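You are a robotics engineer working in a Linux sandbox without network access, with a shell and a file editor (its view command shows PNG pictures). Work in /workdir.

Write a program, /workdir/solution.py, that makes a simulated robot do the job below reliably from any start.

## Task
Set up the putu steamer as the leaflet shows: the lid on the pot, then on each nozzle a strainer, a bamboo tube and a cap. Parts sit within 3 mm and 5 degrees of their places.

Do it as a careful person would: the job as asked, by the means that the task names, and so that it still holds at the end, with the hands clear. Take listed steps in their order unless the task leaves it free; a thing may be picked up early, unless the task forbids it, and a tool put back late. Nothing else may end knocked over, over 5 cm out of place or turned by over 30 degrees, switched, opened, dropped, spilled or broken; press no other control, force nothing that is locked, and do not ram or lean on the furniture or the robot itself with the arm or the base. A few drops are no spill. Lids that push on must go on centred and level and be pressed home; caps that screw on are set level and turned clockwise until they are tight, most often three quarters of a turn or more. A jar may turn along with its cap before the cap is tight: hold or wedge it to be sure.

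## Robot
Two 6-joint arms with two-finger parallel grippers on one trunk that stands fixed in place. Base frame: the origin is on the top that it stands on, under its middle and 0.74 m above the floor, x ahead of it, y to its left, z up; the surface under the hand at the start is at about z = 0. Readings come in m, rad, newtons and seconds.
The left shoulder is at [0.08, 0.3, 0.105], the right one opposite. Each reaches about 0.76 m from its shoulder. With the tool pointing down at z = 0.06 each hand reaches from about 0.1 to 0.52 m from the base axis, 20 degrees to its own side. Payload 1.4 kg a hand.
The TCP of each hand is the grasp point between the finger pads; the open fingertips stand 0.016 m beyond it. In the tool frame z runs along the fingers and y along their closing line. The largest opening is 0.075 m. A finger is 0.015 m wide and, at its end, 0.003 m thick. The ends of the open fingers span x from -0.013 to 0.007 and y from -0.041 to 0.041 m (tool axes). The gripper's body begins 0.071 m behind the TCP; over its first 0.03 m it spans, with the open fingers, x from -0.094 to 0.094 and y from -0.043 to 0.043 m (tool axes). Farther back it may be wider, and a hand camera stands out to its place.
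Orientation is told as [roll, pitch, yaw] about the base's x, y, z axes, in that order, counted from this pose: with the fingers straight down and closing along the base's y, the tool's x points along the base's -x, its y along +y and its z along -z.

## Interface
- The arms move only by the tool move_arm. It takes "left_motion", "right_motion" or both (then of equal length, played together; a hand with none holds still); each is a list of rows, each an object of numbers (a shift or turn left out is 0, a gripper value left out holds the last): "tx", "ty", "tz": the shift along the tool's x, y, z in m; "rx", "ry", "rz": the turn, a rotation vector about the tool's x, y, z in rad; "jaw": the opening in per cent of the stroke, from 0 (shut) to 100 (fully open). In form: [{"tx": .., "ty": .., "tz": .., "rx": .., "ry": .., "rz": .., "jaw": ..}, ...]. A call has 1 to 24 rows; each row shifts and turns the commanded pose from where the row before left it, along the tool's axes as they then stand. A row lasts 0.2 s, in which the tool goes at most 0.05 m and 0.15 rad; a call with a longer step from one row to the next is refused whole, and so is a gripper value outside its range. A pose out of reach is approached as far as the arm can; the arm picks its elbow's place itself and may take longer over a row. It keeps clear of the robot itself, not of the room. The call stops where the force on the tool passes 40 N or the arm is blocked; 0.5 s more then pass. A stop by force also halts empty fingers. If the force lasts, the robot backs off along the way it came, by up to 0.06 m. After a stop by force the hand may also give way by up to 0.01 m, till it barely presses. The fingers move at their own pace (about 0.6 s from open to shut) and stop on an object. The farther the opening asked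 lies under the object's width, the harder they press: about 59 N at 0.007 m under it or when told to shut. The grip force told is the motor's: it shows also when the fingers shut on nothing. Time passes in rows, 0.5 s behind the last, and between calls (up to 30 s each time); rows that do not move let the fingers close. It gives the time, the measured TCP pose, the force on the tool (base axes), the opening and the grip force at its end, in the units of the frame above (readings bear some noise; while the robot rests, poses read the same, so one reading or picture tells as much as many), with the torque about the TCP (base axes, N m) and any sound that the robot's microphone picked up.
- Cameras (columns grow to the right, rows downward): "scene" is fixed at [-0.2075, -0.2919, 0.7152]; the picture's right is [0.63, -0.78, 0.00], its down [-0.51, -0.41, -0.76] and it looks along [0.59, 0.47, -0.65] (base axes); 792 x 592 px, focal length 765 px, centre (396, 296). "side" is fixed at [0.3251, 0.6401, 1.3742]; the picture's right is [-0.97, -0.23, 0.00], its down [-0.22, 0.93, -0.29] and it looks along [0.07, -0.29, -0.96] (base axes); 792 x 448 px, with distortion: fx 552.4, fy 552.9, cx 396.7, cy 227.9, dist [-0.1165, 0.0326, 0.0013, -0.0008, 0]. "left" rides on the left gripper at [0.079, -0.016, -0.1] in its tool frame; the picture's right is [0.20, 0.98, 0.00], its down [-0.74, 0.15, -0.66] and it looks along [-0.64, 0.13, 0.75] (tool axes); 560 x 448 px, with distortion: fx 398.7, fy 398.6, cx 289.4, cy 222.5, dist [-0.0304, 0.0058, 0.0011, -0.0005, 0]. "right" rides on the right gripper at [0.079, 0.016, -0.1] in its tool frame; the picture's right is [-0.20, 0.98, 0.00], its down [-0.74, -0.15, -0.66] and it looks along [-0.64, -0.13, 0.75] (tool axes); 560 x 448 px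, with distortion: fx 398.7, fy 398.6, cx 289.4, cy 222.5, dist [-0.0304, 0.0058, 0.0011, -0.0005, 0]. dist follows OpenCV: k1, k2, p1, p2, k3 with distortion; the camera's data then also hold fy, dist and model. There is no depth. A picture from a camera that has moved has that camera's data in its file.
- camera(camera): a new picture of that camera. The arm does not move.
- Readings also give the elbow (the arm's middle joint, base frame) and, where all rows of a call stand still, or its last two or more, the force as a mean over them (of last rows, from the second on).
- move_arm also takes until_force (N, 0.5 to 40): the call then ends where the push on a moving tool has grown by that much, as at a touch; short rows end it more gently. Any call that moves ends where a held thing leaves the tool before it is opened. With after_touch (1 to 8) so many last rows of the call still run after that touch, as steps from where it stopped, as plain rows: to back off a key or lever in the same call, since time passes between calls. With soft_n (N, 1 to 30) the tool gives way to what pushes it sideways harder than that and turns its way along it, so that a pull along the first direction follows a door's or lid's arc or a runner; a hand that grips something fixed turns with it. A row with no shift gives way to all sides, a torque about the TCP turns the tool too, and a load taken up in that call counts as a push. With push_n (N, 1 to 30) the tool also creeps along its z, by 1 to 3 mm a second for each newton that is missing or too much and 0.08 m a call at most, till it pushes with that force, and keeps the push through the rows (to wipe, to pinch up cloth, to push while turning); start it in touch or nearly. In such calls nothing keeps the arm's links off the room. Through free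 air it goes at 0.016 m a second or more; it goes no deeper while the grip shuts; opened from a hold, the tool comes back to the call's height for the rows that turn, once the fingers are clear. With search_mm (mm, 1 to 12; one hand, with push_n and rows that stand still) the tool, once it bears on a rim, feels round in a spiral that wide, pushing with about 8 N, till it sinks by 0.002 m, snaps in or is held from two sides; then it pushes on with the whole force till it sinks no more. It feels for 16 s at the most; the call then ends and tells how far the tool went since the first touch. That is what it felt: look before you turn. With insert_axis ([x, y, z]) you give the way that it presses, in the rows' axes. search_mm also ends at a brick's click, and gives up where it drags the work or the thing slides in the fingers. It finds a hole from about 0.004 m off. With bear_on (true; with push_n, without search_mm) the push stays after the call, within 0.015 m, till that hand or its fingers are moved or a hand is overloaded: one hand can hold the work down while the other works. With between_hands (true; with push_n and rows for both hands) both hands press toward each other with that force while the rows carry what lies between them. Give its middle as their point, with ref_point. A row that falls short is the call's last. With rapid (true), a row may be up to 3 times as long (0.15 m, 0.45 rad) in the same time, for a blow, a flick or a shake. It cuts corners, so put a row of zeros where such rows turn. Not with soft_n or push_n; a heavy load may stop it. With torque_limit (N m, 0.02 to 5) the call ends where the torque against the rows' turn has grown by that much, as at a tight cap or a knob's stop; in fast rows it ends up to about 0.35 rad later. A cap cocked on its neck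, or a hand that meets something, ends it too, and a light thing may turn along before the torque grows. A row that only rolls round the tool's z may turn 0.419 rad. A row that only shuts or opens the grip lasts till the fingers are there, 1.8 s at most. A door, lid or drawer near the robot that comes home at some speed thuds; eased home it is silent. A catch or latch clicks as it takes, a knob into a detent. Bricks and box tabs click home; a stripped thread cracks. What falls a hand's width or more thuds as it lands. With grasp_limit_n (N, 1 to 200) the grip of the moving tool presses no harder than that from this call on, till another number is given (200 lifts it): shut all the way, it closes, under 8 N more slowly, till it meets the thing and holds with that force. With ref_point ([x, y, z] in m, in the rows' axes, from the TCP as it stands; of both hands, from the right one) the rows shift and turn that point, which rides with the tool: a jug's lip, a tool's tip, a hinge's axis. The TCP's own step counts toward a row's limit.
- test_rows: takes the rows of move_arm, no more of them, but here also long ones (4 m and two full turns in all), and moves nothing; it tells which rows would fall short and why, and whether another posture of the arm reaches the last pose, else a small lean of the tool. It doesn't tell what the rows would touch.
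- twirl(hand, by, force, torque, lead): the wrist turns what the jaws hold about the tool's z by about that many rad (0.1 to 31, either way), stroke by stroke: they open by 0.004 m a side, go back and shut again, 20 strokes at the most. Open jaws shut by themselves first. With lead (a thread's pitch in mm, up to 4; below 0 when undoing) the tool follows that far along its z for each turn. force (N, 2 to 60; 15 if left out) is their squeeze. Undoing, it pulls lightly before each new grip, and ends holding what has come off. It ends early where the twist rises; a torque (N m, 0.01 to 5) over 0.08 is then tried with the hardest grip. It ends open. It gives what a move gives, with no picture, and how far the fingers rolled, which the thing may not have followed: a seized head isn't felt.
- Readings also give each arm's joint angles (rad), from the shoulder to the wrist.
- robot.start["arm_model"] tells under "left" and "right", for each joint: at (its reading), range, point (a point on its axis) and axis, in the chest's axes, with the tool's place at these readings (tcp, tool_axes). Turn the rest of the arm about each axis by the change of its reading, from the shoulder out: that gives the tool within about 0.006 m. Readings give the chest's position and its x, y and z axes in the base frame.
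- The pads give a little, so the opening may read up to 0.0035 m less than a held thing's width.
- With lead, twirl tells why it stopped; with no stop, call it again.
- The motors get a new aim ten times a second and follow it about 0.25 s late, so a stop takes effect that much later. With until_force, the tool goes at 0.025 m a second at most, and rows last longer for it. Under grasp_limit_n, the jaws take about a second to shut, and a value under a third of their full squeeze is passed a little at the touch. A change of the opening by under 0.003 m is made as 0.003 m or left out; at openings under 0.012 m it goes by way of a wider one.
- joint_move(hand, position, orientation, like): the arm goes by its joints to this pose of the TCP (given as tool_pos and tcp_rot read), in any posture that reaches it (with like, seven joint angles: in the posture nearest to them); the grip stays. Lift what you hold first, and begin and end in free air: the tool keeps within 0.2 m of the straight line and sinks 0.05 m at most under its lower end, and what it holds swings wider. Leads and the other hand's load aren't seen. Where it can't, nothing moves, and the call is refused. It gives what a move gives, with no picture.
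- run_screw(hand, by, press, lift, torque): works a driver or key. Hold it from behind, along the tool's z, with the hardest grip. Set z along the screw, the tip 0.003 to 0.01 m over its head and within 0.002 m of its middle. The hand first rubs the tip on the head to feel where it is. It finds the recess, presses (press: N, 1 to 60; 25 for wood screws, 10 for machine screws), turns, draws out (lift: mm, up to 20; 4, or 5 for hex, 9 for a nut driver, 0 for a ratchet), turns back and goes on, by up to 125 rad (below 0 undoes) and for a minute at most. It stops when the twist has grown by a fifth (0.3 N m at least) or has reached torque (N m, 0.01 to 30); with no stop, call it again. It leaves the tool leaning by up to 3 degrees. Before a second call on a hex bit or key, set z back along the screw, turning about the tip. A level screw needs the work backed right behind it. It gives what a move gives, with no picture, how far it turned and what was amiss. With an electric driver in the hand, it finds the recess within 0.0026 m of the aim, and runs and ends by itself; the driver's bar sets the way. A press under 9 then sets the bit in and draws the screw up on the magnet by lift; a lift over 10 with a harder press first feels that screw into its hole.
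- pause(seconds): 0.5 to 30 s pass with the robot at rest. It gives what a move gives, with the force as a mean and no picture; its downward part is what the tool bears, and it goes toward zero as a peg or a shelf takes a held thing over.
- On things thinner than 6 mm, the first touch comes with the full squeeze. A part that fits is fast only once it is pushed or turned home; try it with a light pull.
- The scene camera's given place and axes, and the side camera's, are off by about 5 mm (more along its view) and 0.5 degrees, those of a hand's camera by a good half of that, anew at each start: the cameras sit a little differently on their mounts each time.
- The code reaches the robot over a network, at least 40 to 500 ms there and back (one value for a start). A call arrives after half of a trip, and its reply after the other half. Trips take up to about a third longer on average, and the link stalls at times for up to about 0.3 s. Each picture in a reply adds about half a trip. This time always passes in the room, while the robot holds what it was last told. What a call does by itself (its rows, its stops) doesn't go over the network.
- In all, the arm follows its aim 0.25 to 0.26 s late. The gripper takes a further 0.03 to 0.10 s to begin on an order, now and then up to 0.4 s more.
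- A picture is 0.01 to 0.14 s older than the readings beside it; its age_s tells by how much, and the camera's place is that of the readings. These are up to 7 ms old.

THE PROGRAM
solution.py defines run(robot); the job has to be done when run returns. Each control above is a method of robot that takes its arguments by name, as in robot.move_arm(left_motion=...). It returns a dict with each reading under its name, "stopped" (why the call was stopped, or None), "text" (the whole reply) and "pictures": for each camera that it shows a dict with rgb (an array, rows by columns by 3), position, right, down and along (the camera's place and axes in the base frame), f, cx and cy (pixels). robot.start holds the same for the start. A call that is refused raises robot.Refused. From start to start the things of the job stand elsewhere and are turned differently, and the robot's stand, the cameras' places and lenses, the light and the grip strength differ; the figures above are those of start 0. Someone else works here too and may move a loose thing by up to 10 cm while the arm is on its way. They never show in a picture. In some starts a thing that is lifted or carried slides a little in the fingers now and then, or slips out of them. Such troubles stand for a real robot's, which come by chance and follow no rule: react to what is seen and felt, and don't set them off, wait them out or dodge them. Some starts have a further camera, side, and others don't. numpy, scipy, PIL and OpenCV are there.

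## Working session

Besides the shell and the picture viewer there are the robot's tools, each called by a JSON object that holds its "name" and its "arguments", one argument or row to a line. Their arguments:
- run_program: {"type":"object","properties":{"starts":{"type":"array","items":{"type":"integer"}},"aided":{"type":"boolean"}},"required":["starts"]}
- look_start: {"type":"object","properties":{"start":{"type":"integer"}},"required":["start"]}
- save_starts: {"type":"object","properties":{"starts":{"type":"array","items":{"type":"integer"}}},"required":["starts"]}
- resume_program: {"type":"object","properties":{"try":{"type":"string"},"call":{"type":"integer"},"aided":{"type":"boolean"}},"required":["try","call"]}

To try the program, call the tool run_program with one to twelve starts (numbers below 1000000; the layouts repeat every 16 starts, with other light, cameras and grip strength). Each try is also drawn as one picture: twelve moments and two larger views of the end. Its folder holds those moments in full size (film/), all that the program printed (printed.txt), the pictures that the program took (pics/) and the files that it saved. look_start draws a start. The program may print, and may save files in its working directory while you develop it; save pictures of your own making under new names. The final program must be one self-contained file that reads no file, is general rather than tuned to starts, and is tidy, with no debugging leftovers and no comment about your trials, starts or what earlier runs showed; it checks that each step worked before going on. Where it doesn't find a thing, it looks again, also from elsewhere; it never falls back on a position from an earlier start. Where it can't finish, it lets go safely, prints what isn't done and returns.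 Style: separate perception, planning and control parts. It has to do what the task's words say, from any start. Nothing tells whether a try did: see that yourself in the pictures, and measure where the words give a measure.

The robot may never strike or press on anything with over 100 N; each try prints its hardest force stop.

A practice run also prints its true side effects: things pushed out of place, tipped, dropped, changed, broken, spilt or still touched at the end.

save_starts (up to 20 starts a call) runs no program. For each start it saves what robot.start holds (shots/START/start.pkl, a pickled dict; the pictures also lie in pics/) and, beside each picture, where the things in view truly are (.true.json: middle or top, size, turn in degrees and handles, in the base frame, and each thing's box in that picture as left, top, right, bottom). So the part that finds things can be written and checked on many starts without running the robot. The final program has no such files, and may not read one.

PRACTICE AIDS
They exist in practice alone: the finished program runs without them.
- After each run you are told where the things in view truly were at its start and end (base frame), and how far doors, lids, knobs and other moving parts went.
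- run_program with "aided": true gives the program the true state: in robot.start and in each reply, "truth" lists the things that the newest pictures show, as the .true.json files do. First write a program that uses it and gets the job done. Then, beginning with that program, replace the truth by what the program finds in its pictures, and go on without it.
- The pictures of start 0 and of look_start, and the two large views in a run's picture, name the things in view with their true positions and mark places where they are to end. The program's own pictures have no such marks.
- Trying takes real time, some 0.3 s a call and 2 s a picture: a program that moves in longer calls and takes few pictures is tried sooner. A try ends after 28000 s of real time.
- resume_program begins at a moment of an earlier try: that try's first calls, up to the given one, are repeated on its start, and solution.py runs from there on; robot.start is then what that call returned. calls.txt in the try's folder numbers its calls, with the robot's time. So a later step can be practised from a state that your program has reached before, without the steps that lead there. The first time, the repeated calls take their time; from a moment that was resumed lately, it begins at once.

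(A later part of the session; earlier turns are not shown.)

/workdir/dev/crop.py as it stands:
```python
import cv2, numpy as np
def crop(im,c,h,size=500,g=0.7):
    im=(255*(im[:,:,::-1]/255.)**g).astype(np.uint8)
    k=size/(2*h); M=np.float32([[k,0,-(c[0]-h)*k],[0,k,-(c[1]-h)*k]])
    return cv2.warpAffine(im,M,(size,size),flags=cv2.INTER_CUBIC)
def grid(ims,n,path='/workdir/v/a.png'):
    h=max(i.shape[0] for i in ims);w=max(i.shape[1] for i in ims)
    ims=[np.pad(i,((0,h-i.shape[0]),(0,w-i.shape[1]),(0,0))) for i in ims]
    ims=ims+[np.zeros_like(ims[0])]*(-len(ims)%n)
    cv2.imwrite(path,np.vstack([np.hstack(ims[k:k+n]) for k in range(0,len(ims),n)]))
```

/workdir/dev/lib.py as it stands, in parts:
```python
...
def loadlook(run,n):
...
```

```bash
cd /workdir; sed -n 28,175p runs/014_start21/log.txt | cut -c1-200
```

```text
    c21 47s l m1 at[187.8 139.3 131.6] t-4 err[0.3 1.1 -0.1] F[0 0 -0] gap48.0 
    c22 51s l m13 at[420.3 177.6 137.4] t14 err[-2.5 -1.2 0.9] F[-1 1 0] gap48.0 
    c23 54s l m13 at[589.2 315.8 77.9] t25 err[-1.8 -0.6 2.8] F[-2 0 -1] gap48.0 
  #16 left c24 0.3s lid:0.78[-6 -5 -0]
    c25 56s l m4 at[589.8 317.0 76.8] t25 err[-1.7 -0.7 2.2] F[-3 1 -1] gap48.0 
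    c26 59s l m8 at[600.7 318.4 39.8] t25 err[-0.1 -0.0 4.3] F[1 -1 1] gap48.0 
  #17 left c27 0.2s lid:0.76[-6 -5 -0]
    c28 61s l m4 at[600.9 318.0 37.0] t25 err[-0.1 -0.3 4.4] F[1 -1 0] gap48.0 
    c29 63s l m4 at[600.9 318.4 33.9] t25 err[-0.1 0.1 1.3] F[-1 0 1] gap48.0 
    c30 64s l m1 at[600.8 318.0 33.8] t25 err[-0.2 -0.3 1.2] F[-3 -0 -1] gap23.2 
    c31 68s l m11 at[598.5 318.6 54.8] t24 err[-0.4 0.5 -1.3] F[-3 -1 -5] gap23.2 
  #18 left c32 0.5s lid*:0.77[-7 -6 -1]
  #19 scene c33 0.3s lid*:0.92[-6 -5 1] tub:0.83[-8 -3 -0] cap:0.61[-10 -2 -0] cap:0.75[-5 -0 0] str:0.92[-5 -4 -1] str:0.96[-5 -4 -1]
  #20 side c34 0.3s tub:0.76[-7 -4 0] tub:0.75[-9 -4 -0] tub:0.60[-8 -2 -0] cap:0.76[-8 -0 0] cap:0.69[-10 -2 -0] str:0.90[-6 -1 -0] str:0.95[-5 -5 -1] str:0.99[-5 -4 -1]
put lid[0.605 0.320 0.023] seatNone (cpu 19)
    c35 74s l m16 at[483.1 284.1 182.0] t33 err[-1.5 1.8 -3.1] F[2 0 -4] gap23.2 
    c36 78s l m16 at[340.2 242.5 123.4] t25 err[0.3 1.0 -0.1] F[1 0 -5] gap23.2 
  #21 left c37 0.4s lid*:0.75[-6 -3 1] tub:0.73[-7 -5 0]
  #22 scene c38 0.3s lid*:0.89[-6 -3 1] tub:0.82[-7 -4 0] tub:0.86[-8 -4 -0] cap:0.72[-5 -1 0] str:0.92[-5 -4 -1] str:0.94[-5 -4 -1]
  #23 side c39 0.3s tub:0.79[-7 -4 0] tub:0.78[-9 -4 -0] tub:0.61[-8 -2 0] cap:0.78[-9 -0 0] cap:0.67[-10 -2 -0] str:0.95[-5 -4 -1] str:1.00[-5 -4 -1]
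      miss [0.2 1.4 23.7] lean 0.3
    c40 82s l m5 at[338.4 242.7 113.2] t25 err[-0.5 1.0 0.5] F[1 1 -4] gap23.2 
    c41 84s l m4 at[338.4 241.8 112.8] t25 err[-0.5 0.1 0.1] F[1 -0 -4] gap23.2 
  #24 left c42 0.4s lid*:0.76[-7 -3 1] tub:0.71[-7 -5 0]
  #25 scene c43 0.3s lid*:0.84[-7 -3 1] tub:0.85[-7 -4 0] tub:0.84[-9 -4 -0] cap:0.72[-6 -1 1] str:0.92[-5 -4 -1] str:0.96[-5 -4 -1]
  #26 side c44 0.3s tub:0.79[-7 -4 0] tub:0.78[-9 -4 -0] tub:0.58[-8 -2 0] cap:0.78[-9 -0 0] cap:0.63[-10 -2 -0] str:0.90[-5 -4 -1] str:1.00[-5 -4 -1]
      miss [-1.5 0.4 12.5] lean 0.2
    c45 88s l m8 at[342.7 241.7 107.8] t27 err[4.6 -0.1 11.5] F[-2 -1 2] gap23.2 
  #27 left c46 0.4s lid*:0.78[-7 -3 0]t1 tub:0.74[-7 -5 0]
  #28 scene c47 0.3s lid*:0.86[-7 -3 0]t1 tub:0.82[-7 -4 0] tub:0.86[-9 -4 -0] cap:0.75[-6 -1 1] str:0.92[-5 -4 -1] str:0.99[-5 -4 -1]
  #29 side c48 0.3s tub:0.80[-7 -4 0] tub:0.80[-9 -4 -0] tub:0.60[-8 -2 0] cap:0.78[-9 0 0] cap:0.68[-10 -2 -0] str:0.90[-5 -4 -1] str:1.00[-5 -4 -1]
      miss [3.5 0.2 8.1] lean 1.0
    c49 95s l m19 at[343.5 241.3 107.4] t30 err[9.0 -0.2 12.6] F[-2 0 -1] gap23.2 
  #30 left c50 0.4s lid*:0.76[-7 -3 1]t1 tub:0.70[-7 -4 0]
  #31 scene c51 0.3s lid*:0.87[-7 -3 1]t1 tub:0.84[-7 -4 0] tub:0.84[-9 -4 -0] cap:0.67[-6 -1 1] str:0.92[-5 -4 -1] str:0.96[-5 -4 -1]
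  #32 side c52 0.3s tub:0.81[-7 -4 0] tub:0.76[-9 -4 -0] tub:0.62[-8 -2 0] cap:0.81[-9 0 0] cap:0.65[-10 -2 -0] str:0.90[-5 -4 -1] str:1.00[-5 -4 -1]
      miss [4.4 -0.7 8.3] lean 0.8
    c53 99s l m8 at[343.3 240.9 115.6] t30 err[-0.4 -0.0 -2.6] F[0 0 -5] gap23.2 
    c54 101s l m5 at[337.8 241.4 111.0] t30 err[0.3 -0.8 -1.0] F[0 -1 -4] gap23.2 
    c55 103s l m4 at[336.6 241.4 111.9] t30 err[-0.8 -0.9 0.1] F[1 -1 -3] gap23.2 
    c56 104s l m4 at[336.7 241.8 111.9] t30 err[-0.7 -0.5 0.1] F[-0 -0 -4] gap23.2 
  #33 left c57 0.4s lid*:0.76[-7 -3 -0] tub:0.65x39[-7 -4 0]
  #34 scene c58 0.3s lid*:0.87[-7 -3 -0] tub:0.83[-7 -4 0] tub:0.85[-9 -4 -0] cap:0.70[-6 -1 1] str:0.92[-5 -4 -1] str:0.96[-5 -4 -1]
  #35 side c59 0.3s tub:0.78[-7 -4 0] tub:0.77[-9 -4 -0] tub:0.64[-9 -2 0] cap:0.80[-9 0 -0] cap:0.67[-10 -2 -0] str:0.95[-5 -4 -1] str:1.00[-5 -4 -1]
      miss [-2.7 -0.6 11.6] lean 0.1
    c60 109s l m8 at[342.9 241.4 107.5] t32 err[5.8 -0.8 12.0] F[-0 -2 2] gap23.2 
  #36 left c61 0.5s lid*:0.79[-7 -3 -0] tub:0.68x30[-7 -4 0]
  #37 scene c62 0.3s lid*:0.85[-7 -3 -0] tub:0.83[-7 -4 0] tub:0.84[-9 -4 -0] cap:0.68[-6 -1 1] str:0.92[-5 -4 -1] str:0.96[-5 -4 -1]
  #38 side c63 0.3s tub:0.80[-7 -4 0] tub:0.78[-9 -4 -0] tub:0.59[-9 -1 0] cap:0.77[-9 0 -0] cap:0.63[-10 -2 -0] str:0.90[-5 -4 -1] str:1.00[-5 -4 -1]
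      miss [4.1 -0.6 8.7] lean 0.3
    c64 115s l m14 at[342.3 240.5 106.7] t35 err[6.2 2.1 12.4] F[-2 0 -1] gap23.2 
    c65 118s l m14 at[341.7 243.4 106.9] t35 err[9.1 0.0 12.8] F[-1 -0 -1] gap23.2 
  #39 left c66 0.5s lid*:0.81[-7 -3 0] tub:0.70[-7 -4 0]
  #40 scene c67 0.3s lid*:0.86[-7 -3 0] tub:0.84[-7 -4 0] tub:0.87[-9 -4 -0] cap:0.62[-10 -2 -0] cap:0.66[-6 -1 1] str:0.92[-5 -4 -1] str:0.91[-5 -4 -1]
  #41 side c68 0.3s tub:0.79[-7 -4 0] tub:0.76[-9 -4 -0] tub:0.65[-9 -1 0] cap:0.77[-9 0 -0] cap:0.65[-10 -2 -0] str:0.95[-5 -4 -1] str:1.00[-5 -4 -1]
      miss [3.0 1.4 8.2] lean 0.6
    c69 123s l m8 at[341.4 243.1 114.6] t35 err[-0.7 -0.1 -2.8] F[0 1 -5] gap23.2 
    c70 124s l m4 at[336.9 243.1 111.1] t35 err[-0.4 0.6 -0.1] F[1 1 -4] gap23.2 
  #42 left c71 0.6s lid*:0.82[-7 -3 1] tub:HIDDEN0.74
  #43 scene c72 0.4s lid*:0.81[-7 -3 1] tub:0.86[-7 -4 0] tub:0.85[-9 -4 -0] cap:0.69[-10 -2 -0] cap:0.62[-6 -1 1] str:0.92[-5 -4 -1] str:0.94[-5 -3 -1]
  #44 side c73 0.3s tub:0.79[-7 -4 0] tub:0.76[-9 -4 -0] tub:0.65[-9 -1 0] cap:0.76[-9 0 -0] cap:0.67[-10 -2 -0] str:0.90[-5 -4 -1] str:1.00[-5 -4 -1]
      miss [-2.3 1.7 11.6] lean 0.4
    c74 129s l m8 at[343.6 242.8 106.9] t38 err[6.6 0.6 12.3] F[0 1 2] gap23.2 
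  #45 left c75 0.5s lid*:0.81[-7 -3 1] tub:0.77[-7 -4 0]
  #46 scene c76 0.3s lid*:0.81[-7 -3 1] tub:0.85[-7 -4 0] tub:0.85[-9 -4 -0] cap:0.60[-10 -2 -0] cap:0.63[-6 -1 1] str:0.92[-5 -4 -1] str:0.91[-5 -3 -1]
  #47 side c77 0.3s tub:0.80[-7 -4 0] tub:0.77[-9 -4 -0] tub:0.65[-9 -1 0] cap:0.79[-9 0 -0] cap:0.67[-10 -2 -0] str:0.90[-5 -4 -1] str:1.00[-5 -3 -1]
      miss [4.8 1.0 8.3] lean 0.5
    c78 136s l m18 at[347.9 236.3 111.4] t42 err[11.0 1.4 18.8] F[-3 -1 0] gap23.2 
    c79 140s l m18 at[345.2 240.2 111.8] t42 err[14.0 -0.0 19.6] F[-0 -1 0] gap23.2 
  #48 left c80 16.4s lid*:MISSED0.22 lid*:MISSED0.33 lid*:MISSED0.29
TROUBLE the lid isn't where it was
recover (cpu 46)
    c81 160s l m11 at[345.2 241.0 123.4] t42 err[-0.2 0.7 -3.5] F[0 -0 -5] gap23.2 
set_down lid[0.352 0.240 0.085] (cpu 46)
lay lid[0.352 0.240 0.085] spot[0.58 0.35 0.00]L0 (cpu 46)
    c82 165s l m18 at[517.3 264.5 211.6] t57 err[-1.4 -1.0 -2.6] F[-1 -0 -5] gap23.0 
    c83 169s l m18 at[569.2 351.8 51.5] t38 err[-0.9 -1.3 2.8] F[-2 -1 -5] gap23.0 
  #49 left c84 83.2s lid*:MISSED0.32 lid*:MISSED0.30 lid*:MISSED0.30
    c85 201s l m5 at[571.3 352.5 45.0] t38 err[1.0 -0.6 6.5] F[0 -1 -2] gap23.0 
    c86 203s l m4 at[571.0 352.2 43.0] t38 err[0.9 -0.9 4.6] F[1 -1 -0] gap23.0 
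    c87 204s l m4 at[570.2 352.5 41.7] t38 err[0.1 -0.6 3.1] F[1 -1 -1] gap23.0 
    c88 206s l m6 at[569.5 352.1 38.4] t38 err[-0.7 -1.0 6.9] F[-1 -1 0] gap23.0 
    c89 209s l m9 at[569.5 352.3 38.2] t38 err[-0.9 0.1 -1.6] F[-0 -0 3] gap23.0 
    c90 211s l m1 at[569.5 351.6 38.4] t38 err[-0.8 -0.6 -1.4] F[-1 -1 -0] gap36.0 
    c91 214s l m9 at[554.3 354.0 66.4] t37 err[-1.0 -0.5 -14.1] F[-0 -0 -1] gap36.0 
  #50 left c92 0.5s
  #51 scene c93 1.8s tub:0.86[-7 -4 0] tub:0.85[-9 -4 -0] tub:0.74[-8 -1 0] cap:0.53[-10 -2 -0] cap:0.77[-6 -1 1] str:0.92[-5 -4 -1] str:0.93[-5 -3 -1]
  #52 side c94 0.7s tub:0.79[-7 -4 0] tub:0.76[-9 -4 -0] tub:0.60[-8 -1 0] cap:0.76[-9 0 -0] cap:0.69[-10 -2 -0] str:0.90[-7 -1 -0] str:0.76[-5 -4 -1] str:0.99[-5 -3 -1]
    c95 222s l m11 at[398.9 382.5 158.3] t12 err[3.1 -1.3 -2.3] F[0 -0 1] gap75.0 
  #53 left c96 1.2s str:0.94s19[-5 -4 -1] str:MISSED0.27 str:MISSED0.27 NEW:lid[0.57 0.35 -0.00][-5 -4 -1]
  #54 scene c97 0.3s lid:0.82[-5 -4 -0] tub:0.84[-7 -4 0] tub:0.86[-9 -4 -0] cap:0.63[-10 -2 -0] cap:0.77[-6 -1 1] str:0.92[-5 -4 -1] str:0.91[-5 -3 -1]
  #55 side c98 0.3s lid:0.82[-5 -4 -1] tub:0.80[-7 -4 0] tub:0.76[-9 -4 -0] tub:0.60[-8 -1 0] cap:0.76[-8 0 -0] cap:0.65[-10 -2 -0] str:1.00[-7 -1 -0] str:0.95[-5 -4 -1]
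fill lid (cpu 136)
  #56 scene c99 0.3s lid:0.80[-5 -4 -1] tub:0.83[-7 -4 0] tub:0.84[-8 -4 -0] cap:0.63[-9 -2 -0] cap:0.77[-6 -1 1] str:0.92[-5 -4 -1] str:0.96[-5 -3 -1]
  #57 side c100 0.3s lid:0.82[-5 -4 -1] tub:0.80[-7 -4 0] tub:0.75[-8 -4 -0] tub:0.61[-8 -1 0] cap:0.78[-8 0 -0] cap:0.67[-9 -2 -0] str:1.00[-7 -1 -0] str:0.95[-5 -4 -1]
take lid[0.574 0.352 -0.000] (cpu 137)
    c101 228s l m1 at[398.2 381.9 157.5] t12 err[2.3 -1.5 -2.5] F[1 -0 -1] gap48.0 
    c102 231s l m11 at[561.5 352.1 76.8] t20 err[0.1 1.0 2.3] F[-2 0 -0] gap48.0 
  #58 left c103 0.2s lid:0.80[-5 -4 -1]
    c104 233s l m4 at[562.2 352.1 77.2] t20 err[0.8 1.4 2.8] F[0 0 1] gap48.0 
    c105 236s l m8 at[569.7 352.1 38.9] t20 err[0.9 1.1 3.5] F[1 -0 0] gap48.0 
  #59 left c106 0.3s lid:0.78[-5 -4 -1]
    c107 238s l m4 at[569.2 352.8 34.9] t20 err[0.4 1.3 2.6] F[1 0 0] gap48.0 
    c108 240s l m4 at[568.6 352.2 31.4] t20 err[-0.2 0.8 -1.0] F[-0 1 1] gap48.0 
    c109 241s l m1 at[569.4 351.7 29.2] t20 err[0.6 0.4 -3.2] F[3 -1 -0] gap23.5 
    c110 244s l m10 at[570.3 351.1 52.5] t20 err[1.3 -0.1 -0.5] F[-1 1 -4] gap23.5 
  #60 left c111 0.4s lid*:0.74[-6 -5 -0]
  #61 scene c112 0.3s lid*:0.87[-6 -4 0] tub:0.83[-8 -4 -0] tub:0.79[-8 -1 0] cap:0.63[-9 -2 -0] cap:0.73[-6 -1 1] str:0.92[-5 -4 -1] str:0.93[-5 -3 -1]
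  #62 side c113 0.8s lid*:0.98[-6 -4 -0] pot:GONE0.00 tub:0.76[-7 -4 0] tub:0.75[-8 -4 -0] tub:0.60[-8 -1 0] cap:0.74[-8 1 -0] cap:0.69[-9 -1 -0] str:0.85[-7 -1 -0] str:0.81[-5 -4 -1] str:0.99[-5 -3 -
put lid[0.574 0.352 0.023] seatNone (cpu 139)
    c114 250s l m13 at[493.9 291.5 137.7] t30 err[26.8 1.0 12.1] F[5 1 -4] gap23.2 
    c115 254s l m13 at[371.7 231.7 130.6] t27 err[33.6 -10.2 16.3] F[4 -1 -4] gap23.5 
  #63 left c116 0.4s lid*:HIDDEN0.15
  #64 scene c117 0.9s tub:0.78[-7 -4 0] tub:0.85[-8 -4 -0] cap:0.60[-8 1 -0] str:0.92[-5 -4 -1] str:0.97[-5 -3 -1] NEW:pot[0.30 0.35 0.00][-1 1 -1]
  #65 side c118 0.8s pot:0.81[-1 1 -1] tub:0.72[-7 -4 0] tub:0.78[-8 -4 -0] tub:0.57[-8 -1 0] cap:0.76[-8 1 -0] cap:0.65[-9 -1 -0] str:0.95[-5 -4 -1] str:1.00[-5 -3 -1]
TROUBLE the pot isn't where it was
recover (cpu 142)
    c119 261s l m14 at[372.4 230.8 143.2] t27 err[0.9 -1.0 -2.5] F[-1 -0 -5] gap23.5 
set_down lid[0.378 0.229 0.102] (cpu 142)
lay lid[0.378 0.229 0.102] spot[0.58 0.29 0.00]L0 (cpu 142)
    c120 264s l m13 at[499.3 248.6 155.2] t28 err[-3.1 -0.5 -0.0] F[-1 -1 -6] gap23.5 
    c121 268s l m13 at[575.4 285.5 53.6] t21 err[3.8 -2.5 10.0] F[-3 -1 -4] gap23.2 
  #66 left c122 0.4s lid*:HIDDEN0.33
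    c123 270s l m6 at[574.5 286.2 41.7] t21 err[2.7 -1.8 7.8] F[-2 -0 -5] gap23.2 
    c124 272s l m4 at[570.8 287.7 33.0] t20 err[-1.1 -0.2 -1.7] F[-2 -0 -4] gap23.2 
    c125 274s l m6 at[571.8 287.6 30.1] t20 err[-0.2 -0.4 2.6] F[2 0 -2] gap23.2 
    c126 276s l m7 at[571.6 287.0 29.9] t20 err[-0.5 -0.6 -1.1] F[-1 1 1] gap23.2 
    c127 277s l m1 at[571.4 287.3 29.4] t20 err[-0.7 -0.3 -1.6] F[0 -1 1] gap36.2 
    c128 280s l m8 at[561.8 287.6 60.1] t19 err[-2.3 0.3 -11.4] F[0 -0 -1] gap36.2 
  #67 left c129 0.6s
  #68 scene c130 2.1s pot:0.69[0 1 -1] tub:0.88[-8 -4 -0] cap:0.60[-9 -1 -0] cap:0.59[-6 -0 1] str:0.90[-7 -1 0] str:0.92[-5 -4 -1] str:0.94[-5 -3 -1]
  #69 side c131 1.2s pot:0.94[0 1 -1] tub:0.81[-7 -4 0] tub:0.76[-8 -4 -0] tub:0.56[-8 -1 0] cap:0.75[-8 1 -0] cap:0.69[-9 -1 -0] str:0.85[-7 -1 0] str:0.85[-5 -4 -1] str:1.00[-5 -3 -1]
    c132 290s l m17 at[279.4 177.9 167.6] t7 err[1.9 -0.3 0.3] F[2 -1 2] gap75.0 
  #70 left c133 1.2s pot:0.82[-5 -2 -0] tub:0.90[-7 -4 0] NEW:lid[0.58 0.29 -0.00][-5 -4 -0]
  #71 scene c134 0.3s lid:0.81[-6 -4 -0] pot:0.65x17[-5 -2 -1] tub:0.83[-7 -3 0] tub:0.84[-8 -4 -1] cap:0.64[-6 -0 1] str:0.90[-7 -0 0] str:0.92[-5 -3 -1] str:0.94[-5 -3 -1]
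  #72 side c135 0.3s lid:0.75[-6 -4 -0] pot:0.86[-5 -2 -1] tub:0.82[-7 -3 0] tub:0.81[-8 -4 -1] tub:0.59[-8 -1 0] cap:0.78[-8 1 -0] cap:0.69[-9 -1 -0] cap:0.75[-6 -0 1] str:1.00[-5 -3 -1] str:1.00[-5 
fill lid (cpu 150)
  #73 scene c136 0.3s lid:0.82[-6 -4 -0] pot:0.65[-5 -2 -1] tub:0.82[-7 -3 0] tub:0.82[-8 -4 -1] cap:0.66[-6 -0 1] str:0.90[-6 -0 0] str:0.92[-5 -3 -1] str:0.94[-5 -3 -1]
  #74 side c137 0.3s lid:0.75[-6 -4 -0] pot:0.85[-5 -2 -1] tub:0.84[-7 -3 0] tub:0.80[-8 -4 -1] tub:0.57[-8 -1 0] cap:0.74[-8 1 -0] cap:0.67[-9 -1 -0] cap:0.75[-5 -0 1] str:1.00[-5 -3 -1] str:1.00[-5 
take lid[0.577 0.286 -0.000] (cpu 151)
    c138 296s l m1 at[279.4 178.2 167.7] t7 err[1.3 0.0 -0.1] F[1 -0 0] gap48.0 
    c139 300s l m16 at[566.1 280.2 77.4] t20 err[0.8 -2.3 2.9] F[-2 1 -0] gap48.0 
  #75 left c140 0.3s lid:0.79[-6 -4 -0]
    c141 302s l m4 at[565.3 282.0 72.1] t20 err[0.0 -1.3 -2.4] F[3 0 1] gap48.0 
    c142 305s l m8 at[572.9 283.5 36.2] t20 err[0.5 -2.0 0.6] F[1 -1 0] gap48.0 
  #76 left c143 0.4s lid:0.77[-6 -4 -0]
    c144 308s l m4 at[571.7 284.1 30.7] t20 err[-0.6 -1.0 -1.9] F[2 -1 1] gap48.0 
    c145 309s l m4 at[571.8 284.7 31.0] t20 err[-0.5 -0.5 -1.6] F[2 0 -0] gap48.0 
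```

```bash
cd /workdir/dev; cat lib.py | head -60; cat > /tmp/q1.py <<'E'
import sys; sys.path.insert(0,'/workdir/dev')
from lib import *
for n in range(40,72):
    L=loadlook('014_start21',n) if 0 else None
E
cat vl.py; cat rep.py; cat /tmp/p5.py
```

```text
import glob, pickle, os, sys, time
for f in sorted(glob.glob('/workdir/dev/src/*.py')): exec(compile(open(f).read(),f,'exec'))
from crop import crop, grid
from base import fk, ik, IDX
np.set_printoptions(precision=4,suppress=True,linewidth=170)
def loadlog(run): return pickle.load(open(f'/workdir/runs/{run}/log.pkl','rb'))
def overlay(pic,items,size=400,full=False,text=''):
    U=[pic.project(carry(fr,np.vstack([m.outline(inverse(fr)[:3,3],np.linalg.norm(fr[:3,3])/pic.focal[0]*4)[0],m.spots]))) for m,fr in items]
    U=np.vstack(U) if U else np.zeros((0,2)); U=U[pic.contains(U,0)]
    if full or not len(U): c=np.array([pic.width,pic.height])/2; h=pic.width/2
    else: c=(U.min(0)+U.max(0))/2; h=(U.max(0)-U.min(0)).max()/2+8
    im=crop(pic.rgb,c,h,size)
    for u in (U-c+h)*size/(2*h): cv2.circle(im,tuple(int(round(x*16)) for x in u),14,(0,0,255),-1,cv2.LINE_AA,4)
    cv2.putText(im,text,(3,14),0,.45,(255,255,255),1,cv2.LINE_AA); return im
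class _U(pickle.Unpickler):
    def persistent_load(s,n): return globals()[n]
def loadlook(run,n):
    d='/workdir/runs/'+run.replace('.','_start')
    d=_U(open(f'{d}/looks/{int(n):03d}.pkl','rb')).load()
    for th in d['world'].things:
        if not hasattr(th,'attitude'): th.attitude=np.eye(4)
    for k,p in d['palettes'].items():
        if not hasattr(p,'samples'): p.samples=np.tile(p.table,(100,1))
    return d
# view looks: vl.py size cols run:n[:part] ...
from lib import *
def replay(run,n):
    d=loadlook(run,n); w=d['world']; pic=Picture(d['data']); arm=w.arms.get(d['name'])
    if arm: arm.note(pic.reported@inverse(arm.mount))
    return d,w,View(w,d['name'],pic,d['palettes'][d['name']])
if __name__=='__main__':
  ims=[]; size=int(sys.argv[1])
  for a in sys.argv[3:]:
    run,n,*p=a.split(':'); d,w,v=replay(run+'' if '_' in run else run,n); items=[]; txt=a+' '
    for th in sorted(w.things,key=lambda t:PARTS.index(t.part)):
        v.last=None; r=v.follow(th)
        if v.last is not None and (not p or p[0]=='all' or th.part.name.startswith(p[0])): items.append((th.part,v.last.frame)); txt+=f'{th.part.name[:3]}:{r[0]}{v.last.support:.2f} '
    if p and p[0] not in('all','none') and items: items=[min(items,key=lambda i:np.linalg.norm(i[1][:3,3]))]
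    im=overlay(v.picture,items,size,full=not p or p[0] in('all','none'),text=txt)
    ims.append(im[::-1,::-1].copy() if 0 else im)
  grid(ims,int(sys.argv[2]))
import sys,glob,re
for d in sorted(glob.glob(f'/workdir/runs/{sys.argv[1]}_*'),key=lambda d:int(d.split('start')[1])):
    L=open(d+'/log.txt').read().split('\n'); P=open(d+'/printed.txt').read()
    t=[l for l in L if l.startswith('    c')]
    print('==',d.split('/')[-1],'placed',sum(l.startswith('release') for l in L),P.strip().split('\n')[-1][:80],'|',t[-1].split()[:2] if t else '','looks',sum(l.startswith('  #') for l in L))
    last=''
    for i,l in enumerate(L):
        if re.match(r'(take|put|release|fill|rest|lay|rake|begin|inspect)',l): last=l.split('(')[0]
        if l.startswith('TROUBLE') or 'Error' in l or re.search(r'\*:(MISSED|GONE|HIDDEN)',l): print('   ',i+1,last,'|',l[:170] if not l.startswith('  #') else l.split()[0]+' '+re.search(r'\S+\*:\S+',l).group(0))
import glob,re,numpy as np,collections
R=collections.defaultdict(list)
for f in sorted(glob.glob('/workdir/runs/0[01]*/log.txt')):
    if int(f.split('/')[-2][:3])<8: continue
    part=None;prev=None;pos=None;tilt=None;att=0
    for l in open(f):
        if l.startswith('put'): part=re.match(r'put (\w+)',l).group(1); prev=None; att=0
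        if l.startswith('release'): part=None
        m=re.match(r'\s+c\d+ \d+s (\w) \w+ at\[(\S+) (\S+) (\S+)\] t(\S+)',l)
        if m: pos=np.array([float(m.group(2))-60,float(m.group(3))-(300 if m.group(1)=='l' else -300)]); tilt=m.group(5)
        m=re.match(r'\s+miss \[(\S+) (\S+) (\S+)\] lean (\S+)',l)
        if m and part:
            v=np.array([float(x) for x in m.groups()]); u=pos/np.linalg.norm(pos); w=np.array([v[:2]@u,v[1]*u[0]-v[0]*u[1],v[2],v[3]])
            if prev is not None and prev[2]-w[2]>4 and prev[2]>9:
                R[part].append(np.r_[prev[:2],w,att]); att+=1
                if part=='lid' or w[2]>2.3: print(f.split('/')[-2],part,'r%.0f'%np.linalg.norm(pos),'t'+tilt,prev.round(1),w.round(1))
            prev=w
for p,a in R.items():
    a=np.array(a); print(p,len(a),'mean',a.mean(0).round(2),'sd',a.std(0).round(2),'stuck',(a[:,4]>2.3).sum())
```

```bash
cd /workdir/dev; cat > /tmp/q1.py <<'E'
import sys; sys.path.insert(0,'/workdir/dev')
from lib import *
for n in list(range(1,75)):
    L=loadlook('014.21',n)
    p=[t for t in L['truth'] if t['name']=='putu pot']
    if p: print(n,L['name'],np.round(p[0]['centre'],3),end=' | ')
E
python /tmp/q1.py; echo; python /tmp/p5.py
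```

```text
1 scene [0.351 0.244 0.038] | 2 side [0.351 0.244 0.038] | 3 left [0.351 0.244 0.038] | 4 right [0.351 0.244 0.038] | 5 left [0.351 0.244 0.038] | 6 left [0.351 0.244 0.038] | 7 right [0.351 0.244 0.038] | 8 right [0.351 0.244 0.038] | 9 scene [0.351 0.244 0.038] | 10 side [0.351 0.244 0.038] | 11 left [0.351 0.244 0.038] | 12 left [0.351 0.244 0.038] | 13 left [0.351 0.244 0.038] | 14 scene [0.351 0.244 0.038] | 15 side [0.351 0.244 0.038] | 16 left [0.364 0.34  0.038] | 17 left [0.364 0.34  0.038] | 18 left [0.364 0.34  0.038] | 19 scene [0.364 0.34  0.038] | 20 side [0.364 0.34  0.038] | 21 left [0.364 0.34  0.038] | 22 scene [0.364 0.34  0.038] | 23 side [0.364 0.34  0.038] | 24 left [0.364 0.34  0.038] | 25 scene [0.364 0.34  0.038] | 26 side [0.364 0.34  0.038] | 27 left [0.364 0.34  0.038] | 28 scene [0.364 0.34  0.038] | 29 side [0.364 0.34  0.038] | 30 left [0.364 0.34  0.038] | 31 scene [0.364 0.34  0.038] | 32 side [0.364 0.34  0.038] | 33 left [0.364 0.34  0.038] | 34 scene [0.364 0.34  0.038] | 35 side [0.364 0.34  0.038] | 36 left [0.364 0.34  0.038] | 37 scene [0.364 0.34  0.038] | 38 side [0.364 0.34  0.038] | 39 left [0.364 0.34  0.038] | 40 scene [0.364 0.34  0.038] | 41 side [0.364 0.34  0.038] | 42 left [0.364 0.34  0.038] | 43 scene [0.364 0.34  0.038] | 44 side [0.364 0.34  0.038] | 45 left [0.364 0.34  0.038] | 46 scene [0.364 0.34  0.038] | 47 side [0.364 0.34  0.038] | 48 left [0.364 0.34  0.038] | 49 left [0.364 0.34  0.038] | 50 left [0.364 0.34  0.038] | 51 scene [0.364 0.34  0.038] | 52 side [0.364 0.34  0.038] | 53 left [0.364 0.34  0.038] | 54 scene [0.364 0.34  0.038] | 55 side [0.364 0.34  0.038] | 56 scene [0.364 0.34  0.038] | 57 side [0.364 0.34  0.038] | 58 left [0.364 0.34  0.038] | 59 left [0.364 0.34  0.038] | 60 left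 [0.364 0.34  0.038] | 61 scene [0.364 0.34  0.038] | 62 side [0.364 0.34  0.038] | 63 left [0.301 0.347 0.038] | 64 scene [0.301 0.347 0.038] | 65 side [0.301 0.347 0.038] | 66 left [0.3   0.347 0.038] | 67 left [0.3   0.347 0.038] | 68 scene [0.3   0.347 0.038] | 69 side [0.3   0.347 0.038] | 70 left [0.3   0.347 0.038] | 71 scene [0.3   0.347 0.038] | 72 side [0.3   0.347 0.038] | 73 scene [0.3   0.347 0.038] | 74 side [0.3   0.347 0.038] | 
010_start11 lid r328 t25 [ 0.4 -0.3 11.   0.2] [4.1 0.3 4.8 2.5]
010_start11 lid r325 t22 [-0.6 -0.5 12.1  0.3] [-0.7  1.1  0.7  0.2]
010_start12 lid r347 t30 [-0.3 -0.1 12.5  0.1] [ 0.7 -0.4  1.3  0.3]
010_start13 lid r358 t20 [ 0.5  0.1 11.9  0.1] [ 0.3 -1.1  2.7  1.5]
010_start2 lid r358 t40 [ 0.4 -0.9 12.2  0.1] [ 0.7 -0.1  4.8  1.7]
010_start6 lid r279 t40 [-0.6  0.8 12.5  0.2] [0.2 1.  1.6 0.3]
010_start7 lid r317 t45 [ 0.   0.7 10.2  0.1] [ 1.2  0.5 -0.5  0.2]
010_start8 lid r327 t22 [ 0.6 -0.9 13.5  0.2] [2.2 0.4 3.6 1.3]
011_start10 lid r438 t56 [-0.5 -0.8 12.8  0.3] [ 1.8 -0.   5.3  1.3]
011_start10 lid r439 t55 [-0.4  1.2 12.   0.1] [2.4 1.1 4.3 1.4]
011_start10 lid r445 t21 [ 0.2  0.6 13.9  0.3] [2.  0.3 2.1 0.1]
011_start10 strainer r471 t36 [-0.2  0.7 10.4  0.1] [-0.2  0.1  5.6  0.5]
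011_start14 lid r337 t51 [-0.9  0.4 10.5  0.1] [ 0.9 -0.1  1.3  0.1]
011_start15 lid r234 t45 [-0.1  0.2 12.7  0.1] [0.3 0.5 0.4 0.1]
011_start5 lid r286 t26 [-0.2  0.5 12.5  0.4] [3.1 0.9 5.3 2.5]
011_start9 lid r223 t41 [-0.1 -0.8 10.1  0.1] [ 0.7 -0.7  3.7  1.8]
012_start1 lid r592 t45 [-1.1 -1.  26.   0.2] [-2.5  1.6 11.1  0.1]
012_start1 lid r594 t46 [-2.   1.8 11.2  0. ] [-0.8  0.4  3.   0.3]
012_start1 lid r595 t46 [-1.9  0.2 12.3  0.1] [-0.3  0.4  1.3  0.1]
012_start1 strainer r572 t40 [ 0.8 -1.5 29.1  0.9] [-0.2  0.6 14.6  0.1]
012_start1 strainer r577 t42 [-0.2  0.6 14.6  0.1] [4.2 3.4 8.8 0.9]
012_start1 strainer r374 t46 [ 8.5  1.4 29.8  1. ] [-0.7  2.2 12.6  0.5]
012_start1 strainer r301 t45 [ 0.3  3.2 26.2  1.5] [-0.2 -1.1 10.9  0.3]
012_start1 tube r407 t25 [-1.  -1.4 40.   0.4] [-0.5 -0.1 28.9  0.2]
012_start1 tube r377 t25 [-0.7 -0.9 41.1  0.5] [ 0.   0.  29.8  0.2]
012_start1 tube r300 t25 [-0.2 -2.3 38.4  0.2] [-0.7 -0.5 28.3  0.2]
012_start1 cap r406 t30 [-2.7 -2.3 21.4  0.5] [-0.1 -0.2 11.8  0.1]
012_start1 cap r378 t30 [-1.7 -0.7 21.8  0.7] [ 0.5  0.5 13.7  0.2]
012_start1 cap r301 t25 [-1.1 -0.4 22.3  0.2] [ 0.5  0.2 11.9  0.2]
012_start10 lid r436 t56 [-2.  -0.  17.6  1.5] [-1.5 -0.8 11.2  0.3]
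012_start10 lid r439 t57 [-1.5 -0.8 11.2  0.3] [2.3 0.3 7.1 1.4]
012_start10 lid r436 t57 [-2.   0.5 12.4  0.1] [-1.   0.4  3.   0.5]
012_start10 strainer r484 t25 [ 1.7  2.3 25.8  0.8] [ 0.5 -0.5 12.   0.2]
012_start10 strainer r472 t35 [ 3.3  3.4 22.9  0.4] [-0.6 -1.1 11.7  0.2]
012_start10 strainer r472 t36 [-0.6 -1.1 11.9  0.3] [-0.1 -0.7  5.5  0.1]
012_start10 strainer r385 t15 [ 1.6 -3.7 26.4  0.5] [ 0.6 -0.5 12.3  0. ]
012_start10 tube r484 t30 [ 1.6  0.4 43.3  0.5] [ 0.7  0.5 29.   0.2]
012_start10 tube r472 t30 [ 1.4  0.3 42.2  0.6] [-0.2  0.5 28.2  0.2]
012_start10 tube r382 t25 [ 0.5 -0.7 41.3  0.5] [ 0.   0.6 28.6  0.2]
012_start10 cap r481 t34 [ 0.7 -0.2 25.7  0.5] [-0.7  0.9 13.6  0.3]
012_start10 cap r473 t35 [ 1.   1.4 25.9  0.7] [-0.2  1.  10.4  0.2]
012_start8 lid r324 t30 [ 1.4  2.7 22.6  0.4] [-0.8  0.4 11.4  0.2]
012_start8 lid r325 t31 [-0.8  0.4 11.4  0.2] [ 0.8 -0.   3.9  1.2]
012_start8 strainer r378 t14 [-0.3  3.5 21.7  1.7] [ 0.4 -1.1 10.9  0.3]
012_start8 strainer r340 t15 [-0.5 -0.5 24.   0.4] [ 0.3  0.7 11.4  0.1]
012_start8 strainer r271 t-0 [ 1.8  1.8 23.1  0.6] [ 0.1  0.1 12.   0.5]
012_start8 tube r377 t25 [ 1.6  1.  38.2  0.6] [ 0.7  0.5 29.5  0.2]
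012_start8 tube r338 t20 [-2.4  1.4 40.3  0.1] [-0.3  0.9 29.2  0.2]
012_start8 tube r268 t20 [-1.2  0.7 42.5  0.1] [-0.2  0.7 28.4  0.3]
012_start8 cap r377 t25 [ 0.9  0.7 25.2  0.5] [-0.3  1.4 11.7  0.2]
012_start8 cap r340 t22 [ 3.9 -0.3 22.7  2.9] [ 0.8  0.6 11.8  0.5]
012_start8 cap r268 t30 [ 1.1  2.  23.2  0.3] [-0.7  0.4 11.8  0.5]
013_start16 lid r338 t25 [ 1.3  2.  23.9  0.1] [-1.1  0.2 13.   0.2]
013_start16 lid r339 t25 [-1.1  0.2 13.   0.2] [-0.1  0.1  1.3  0.2]
013_start16 strainer r379 t16 [ 1.6  1.5 21.6  0.2] [-0.8 -0.3 11.9  0.4]
013_start16 strainer r369 t15 [ 2.4  0.7 26.2  1.1] [-0.6  0.1 12.6  0.1]
013_start16 strainer r280 t10 [ 2.1  2.9 22.2  0.4] [-0.2  0.8 11.8  0.4]
013_start16 tube r369 t20 [-0.4  2.1 40.   0.3] [ 0.   0.5 28.2  0.1]
013_start16 tube r277 t25 [ 1.  -0.3 41.3  0.3] [-0.1 -0.3 28.5  0.3]
013_start16 cap r379 t25 [ 1.9 -3.8 22.3  0.1] [ 0.1  0.2 10.5  0.1]
013_start16 cap r367 t34 [ 2.  -1.2 23.   0.3] [-0.6 -0.8 11.7  0.4]
013_start16 cap r279 t20 [-2.8  0.9 23.2  0.3] [-0.2  0.6 11.3  0.1]
013_start18 lid r358 t40 [-1.5  1.  21.1  0.5] [-1.7 -0.3 10.5  0. ]
013_start18 lid r359 t41 [-1.7 -0.3 10.5  0. ] [-1.  -0.5  2.   0.2]
013_start18 strainer r406 t30 [ 2.1  1.3 22.2  0.4] [-0.5  1.1 11.8  0.3]
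013_start18 strainer r386 t-19 [ 0.1  1.2 21.8  0.4] [ 0.5 -0.3 11.8  0.8]
013_start18 strainer r301 t15 [-1.7  1.1 22.5  0.3] [-0.5 -0.1 12.4  0.3]
013_start18 tube r377 t30 [ 1.6  0.2 43.5  0.5] [ 0.3  0.1 28.4  0.2]
013_start18 tube r404 t25 [-1.  -0.7 43.4  0.3] [-0.7  0.5 28.8  0.1]
013_start18 tube r562 t50 [-2.5  0.7 42.2  0.5] [ 0.5 -2.3 27.   0.5]
013_start18 cap r570 t50 [-2.6  3.3 24.6  0.3] [-1.1 -1.8 10.6  0.2]
013_start18 cap r561 t50 [-2.   1.7 25.6  0.2] [-1.3 -1.3 10.7  0.3]
013_start20 lid r281 t35 [ 0.1 -1.  23.   0.1] [-2.   0.8 11.8  0.3]
013_start20 lid r282 t35 [-2.   0.8 11.8  0.3] [-0.7  0.6  1.3  0.2]
013_start20 strainer r341 t16 [ 1.8  0.8 22.7  0.6] [-1.   1.6 12.   0.5]
013_start20 strainer r279 t12 [ 1.8  0.7 23.5  1.2] [-0.7 -0.7 12.6  0.3]
013_start20 strainer r281 t9 [-1.7 -1.7 24.9  1.4] [-0.5  0.1 11.8  0.2]
013_start20 strainer r239 t10 [ 0.4 -1.  23.4  0.6] [-0.4  0.1 12.4  0.3]
013_start20 strainer r342 t10 [-0.8 -2.1 26.1  0.4] [-0.3 -0.2 12.   0.3]
013_start20 strainer r340 t11 [ 0.5  1.  23.7  0.4] [-1.5 -0.7 12.1  0.2]
013_start20 strainer r277 t11 [ 1.6  0.1 23.5  0.5] [-0.4 -2.2 12.7  0.2]
013_start20 strainer r280 t11 [ 1.4 -2.4 24.2  0.7] [-0.2 -1.1 12.3  0.1]
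013_start20 strainer r341 t11 [ 0.9 -3.1 23.4  0.3] [-0.3 -0.3 11.6  0.2]
013_start20 strainer r341 t11 [ 1.  -1.3 18.   0.7] [-0.4 -0.7 11.1  0.5]
013_start20 strainer r278 t11 [ 3.9  0.5 20.8  0.2] [ 0.  -1.  12.3  0.4]
013_start20 strainer r277 t10 [ 2.1 -4.5 22.3  0.4] [-2.1  2.1 11.3  1.5]
013_start20 strainer r341 t10 [ 1.5 -5.3 23.2  0.2] [-0.5 -0.3 11.3  0.3]
013_start20 strainer r341 t10 [ 2.4 -2.9 21.7  0.3] [-0.4 -0.7 12.3  0.4]
013_start20 strainer r278 t11 [ 4.  -1.  21.9  0.4] [-0.4 -1.2 12.3  0.1]
013_start20 strainer r278 t15 [ 1.  -3.3 23.6  0.4] [-0.8 -0.  11.3  0.3]
013_start20 strainer r338 t11 [ 0.8 -2.1 23.   0.4] [-0.8  0.5 12.8  0.2]
013_start20 strainer r277 t10 [ 1.5 -2.4 23.9  0.4] [-0.1  0.8 11.7  0.3]
013_start20 strainer r276 t10 [ 1.7 -3.8 23.6  0.1] [-0.7  0.1 12.   0.4]
013_start20 strainer r276 t10 [ 2.3 -3.7 23.   0.1] [-0.3 -0.3 11.7  0.3]
013_start20 strainer r276 t10 [ 2.8 -5.  23.2  0.3] [-1.   0.4 11.1  0.5]
013_start20 strainer r277 t10 [ 2.6 -3.4 23.7  0.3] [ 0.  -0.  10.9  0.2]
013_start20 strainer r280 t3 [ 2.  -3.  23.   0.1] [-0.2 -0.2 11.6  0.5]
013_start20 strainer r276 t10 [ 3.4 -2.6 22.7  0.3] [-1.1  0.  11.3  0.5]
013_start20 strainer r278 t5 [ 1.6 -4.1 23.6  0.4] [-0.8 -0.8 12.   0.4]
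013_start20 strainer r276 t13 [ 3.8 -2.  20.3  0.3] [-0.6 -0.3 11.9  0.4]
013_start20 strainer r278 t4 [ 2.8 -4.4 21.   0.3] [-0.9 -0.1 11.2  0.4]
013_start20 strainer r277 t10 [ 2.4 -2.8 22.1  0.2] [-0.6 -0.1 12.6  0.1]
013_start20 strainer r278 t5 [ 0.  -3.4 21.8  0.4] [-0.7 -0.6 11.1  0.3]
013_start20 strainer r277 t10 [ 3.7 -4.8 22.1  0.4] [-0.7 -0.3 11.4  0.2]
013_start20 strainer r278 t5 [ 2.6 -4.7 24.   0.4] [-0.4 -0.9 11.8  0.4]
013_start20 strainer r278 t10 [ 2.2 -5.2 23.2  0.5] [-0.4  0.  12.1  0.2]
014_start20 lid r284 t35 [-0.9 -0.5 24.   0.3] [-1.6 -0.6 12.7  0.1]
014_start20 lid r285 t35 [-1.6 -0.6 12.7  0.1] [-0.6 -0.6  0.8  0.3]
014_start20 strainer r284 t10 [ 0.5 -1.2 23.9  0.2] [-0.3  0.3 11.5  0.1]
014_start20 strainer r241 t16 [-0.  -1.4 23.   0.7] [-0.8  0.3 11.9  0.3]
014_start20 tube r343 t20 [-0.4 -2.5 39.3  0.1] [ 0.   0.  29.1  0.1]
014_start20 tube r281 t20 [ 0.6 -1.3 42.2  0.4] [ 0.  -0.3 28.5  0.1]
014_start20 tube r242 t25 [ 0.  -0.9 40.8  0.3] [-0.  -0.2 28.4  0.1]
014_start20 cap r343 t25 [-1.2 -3.3 24.   0.6] [-0.4 -0.1 11.3  0.3]
014_start20 cap r281 t25 [-0.5 -1.4 23.4  0.6] [ 0.  -0.1 11.9  0.2]
014_start20 cap r239 t25 [ 0.3 -0.4 23.1  0.4] [-0.7  0.1 11.3  0.2]
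014_start21 lid r284 t25 [-0.1  1.4 23.7  0.3] [-1.6  0.1 12.5  0.2]
014_start21 lid r289 t27 [-1.6  0.1 12.5  0.2] [3.4 0.9 8.1 1. ]
014_start21 lid r233 t20 [ 0.6  0.4 23.7  0.5] [-0.8  0.2 11.8  0.2]
014_start21 lid r233 t20 [-0.8  0.2 11.8  0.2] [-1.1  0.2  0.6  0.2]
014_start21 strainer r292 t11 [-0.1  0.  23.9  0.1] [ 0.3  0.2 10.9  0.2]
014_start21 strainer r235 t15 [ 2.3  1.5 24.7  0.5] [-0.2  0.2 11.6  0.1]
014_start21 strainer r187 t10 [ 0.1  0.2 24.1  0.4] [-0.2  0.5 13.1  0.3]
014_start21 tube r290 t25 [ 2.7 -0.6 41.   0.4] [ 0.1 -0.  29.5  0.2]
014_start21 tube r233 t25 [-0.  -1.  42.1  0.5] [-1.   0.6 29.8  0.2]
014_start21 tube r186 t25 [-1.3  2.1 41.6  0.2] [ 0.4  0.7 29.8  0.2]
014_start21 cap r289 t25 [-1.  -0.2 25.8  0.6] [ 0.1  0.6 12.4  0.2]
014_start21 cap r234 t28 [ 1.  -1.2 24.9  1.9] [ 0.   0.  11.   0.2]
014_start21 cap r231 t35 [ 1.1 -0.1 23.4  0.3] [-0.5 -0.7 12.2  0.2]
014_start26 lid r436 t55 [-1.1 -2.2 19.1  0.9] [-0.4 -1.7 12.3  0.4]
014_start26 lid r435 t56 [-0.8 -0.6 12.2  0.3] [-1.3  0.2  1.9  0.5]
014_start26 strainer r476 t35 [ 2.1  1.4 21.2  0.3] [-0.7 -0.3 11.8  0. ]
014_start26 strainer r469 t21 [-0.7 -3.6 27.6  0.5] [-0.8 -1.  11.8  0.4]
lid 37 mean [-0.61  0.13  0.16  0.16  5.24  0.63  0.43] sd [0.93 0.95 1.6  0.65 4.4  0.69 0.59] stuck 23
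strainer 114 mean [ 0.66 -0.57 -0.36 -0.07  6.26  0.29  0.23] sd [1.5  1.87 0.63 0.69 5.44 0.22 0.44] stuck 57
tube 72 mean [ 0.02 -0.04  0.17  0.17  7.94  0.22  0.28] sd [ 0.8   0.87  0.45  0.53 12.94  0.14  0.45] stuck 20
cap 67 mean [-0.16 -0.09  0.16  0.16  3.58  0.32  0.28] sd [1.04 1.09 0.56 0.6  5.12 0.16 0.45] stuck 19
```

```bash
cd /workdir/dev; python vl.py 520 3 014.21:19:all 014.21:20:all 014.21:22:all 014.21:21:all 014.20:22:all 014.20:21:all
```

```text
(no output)
```

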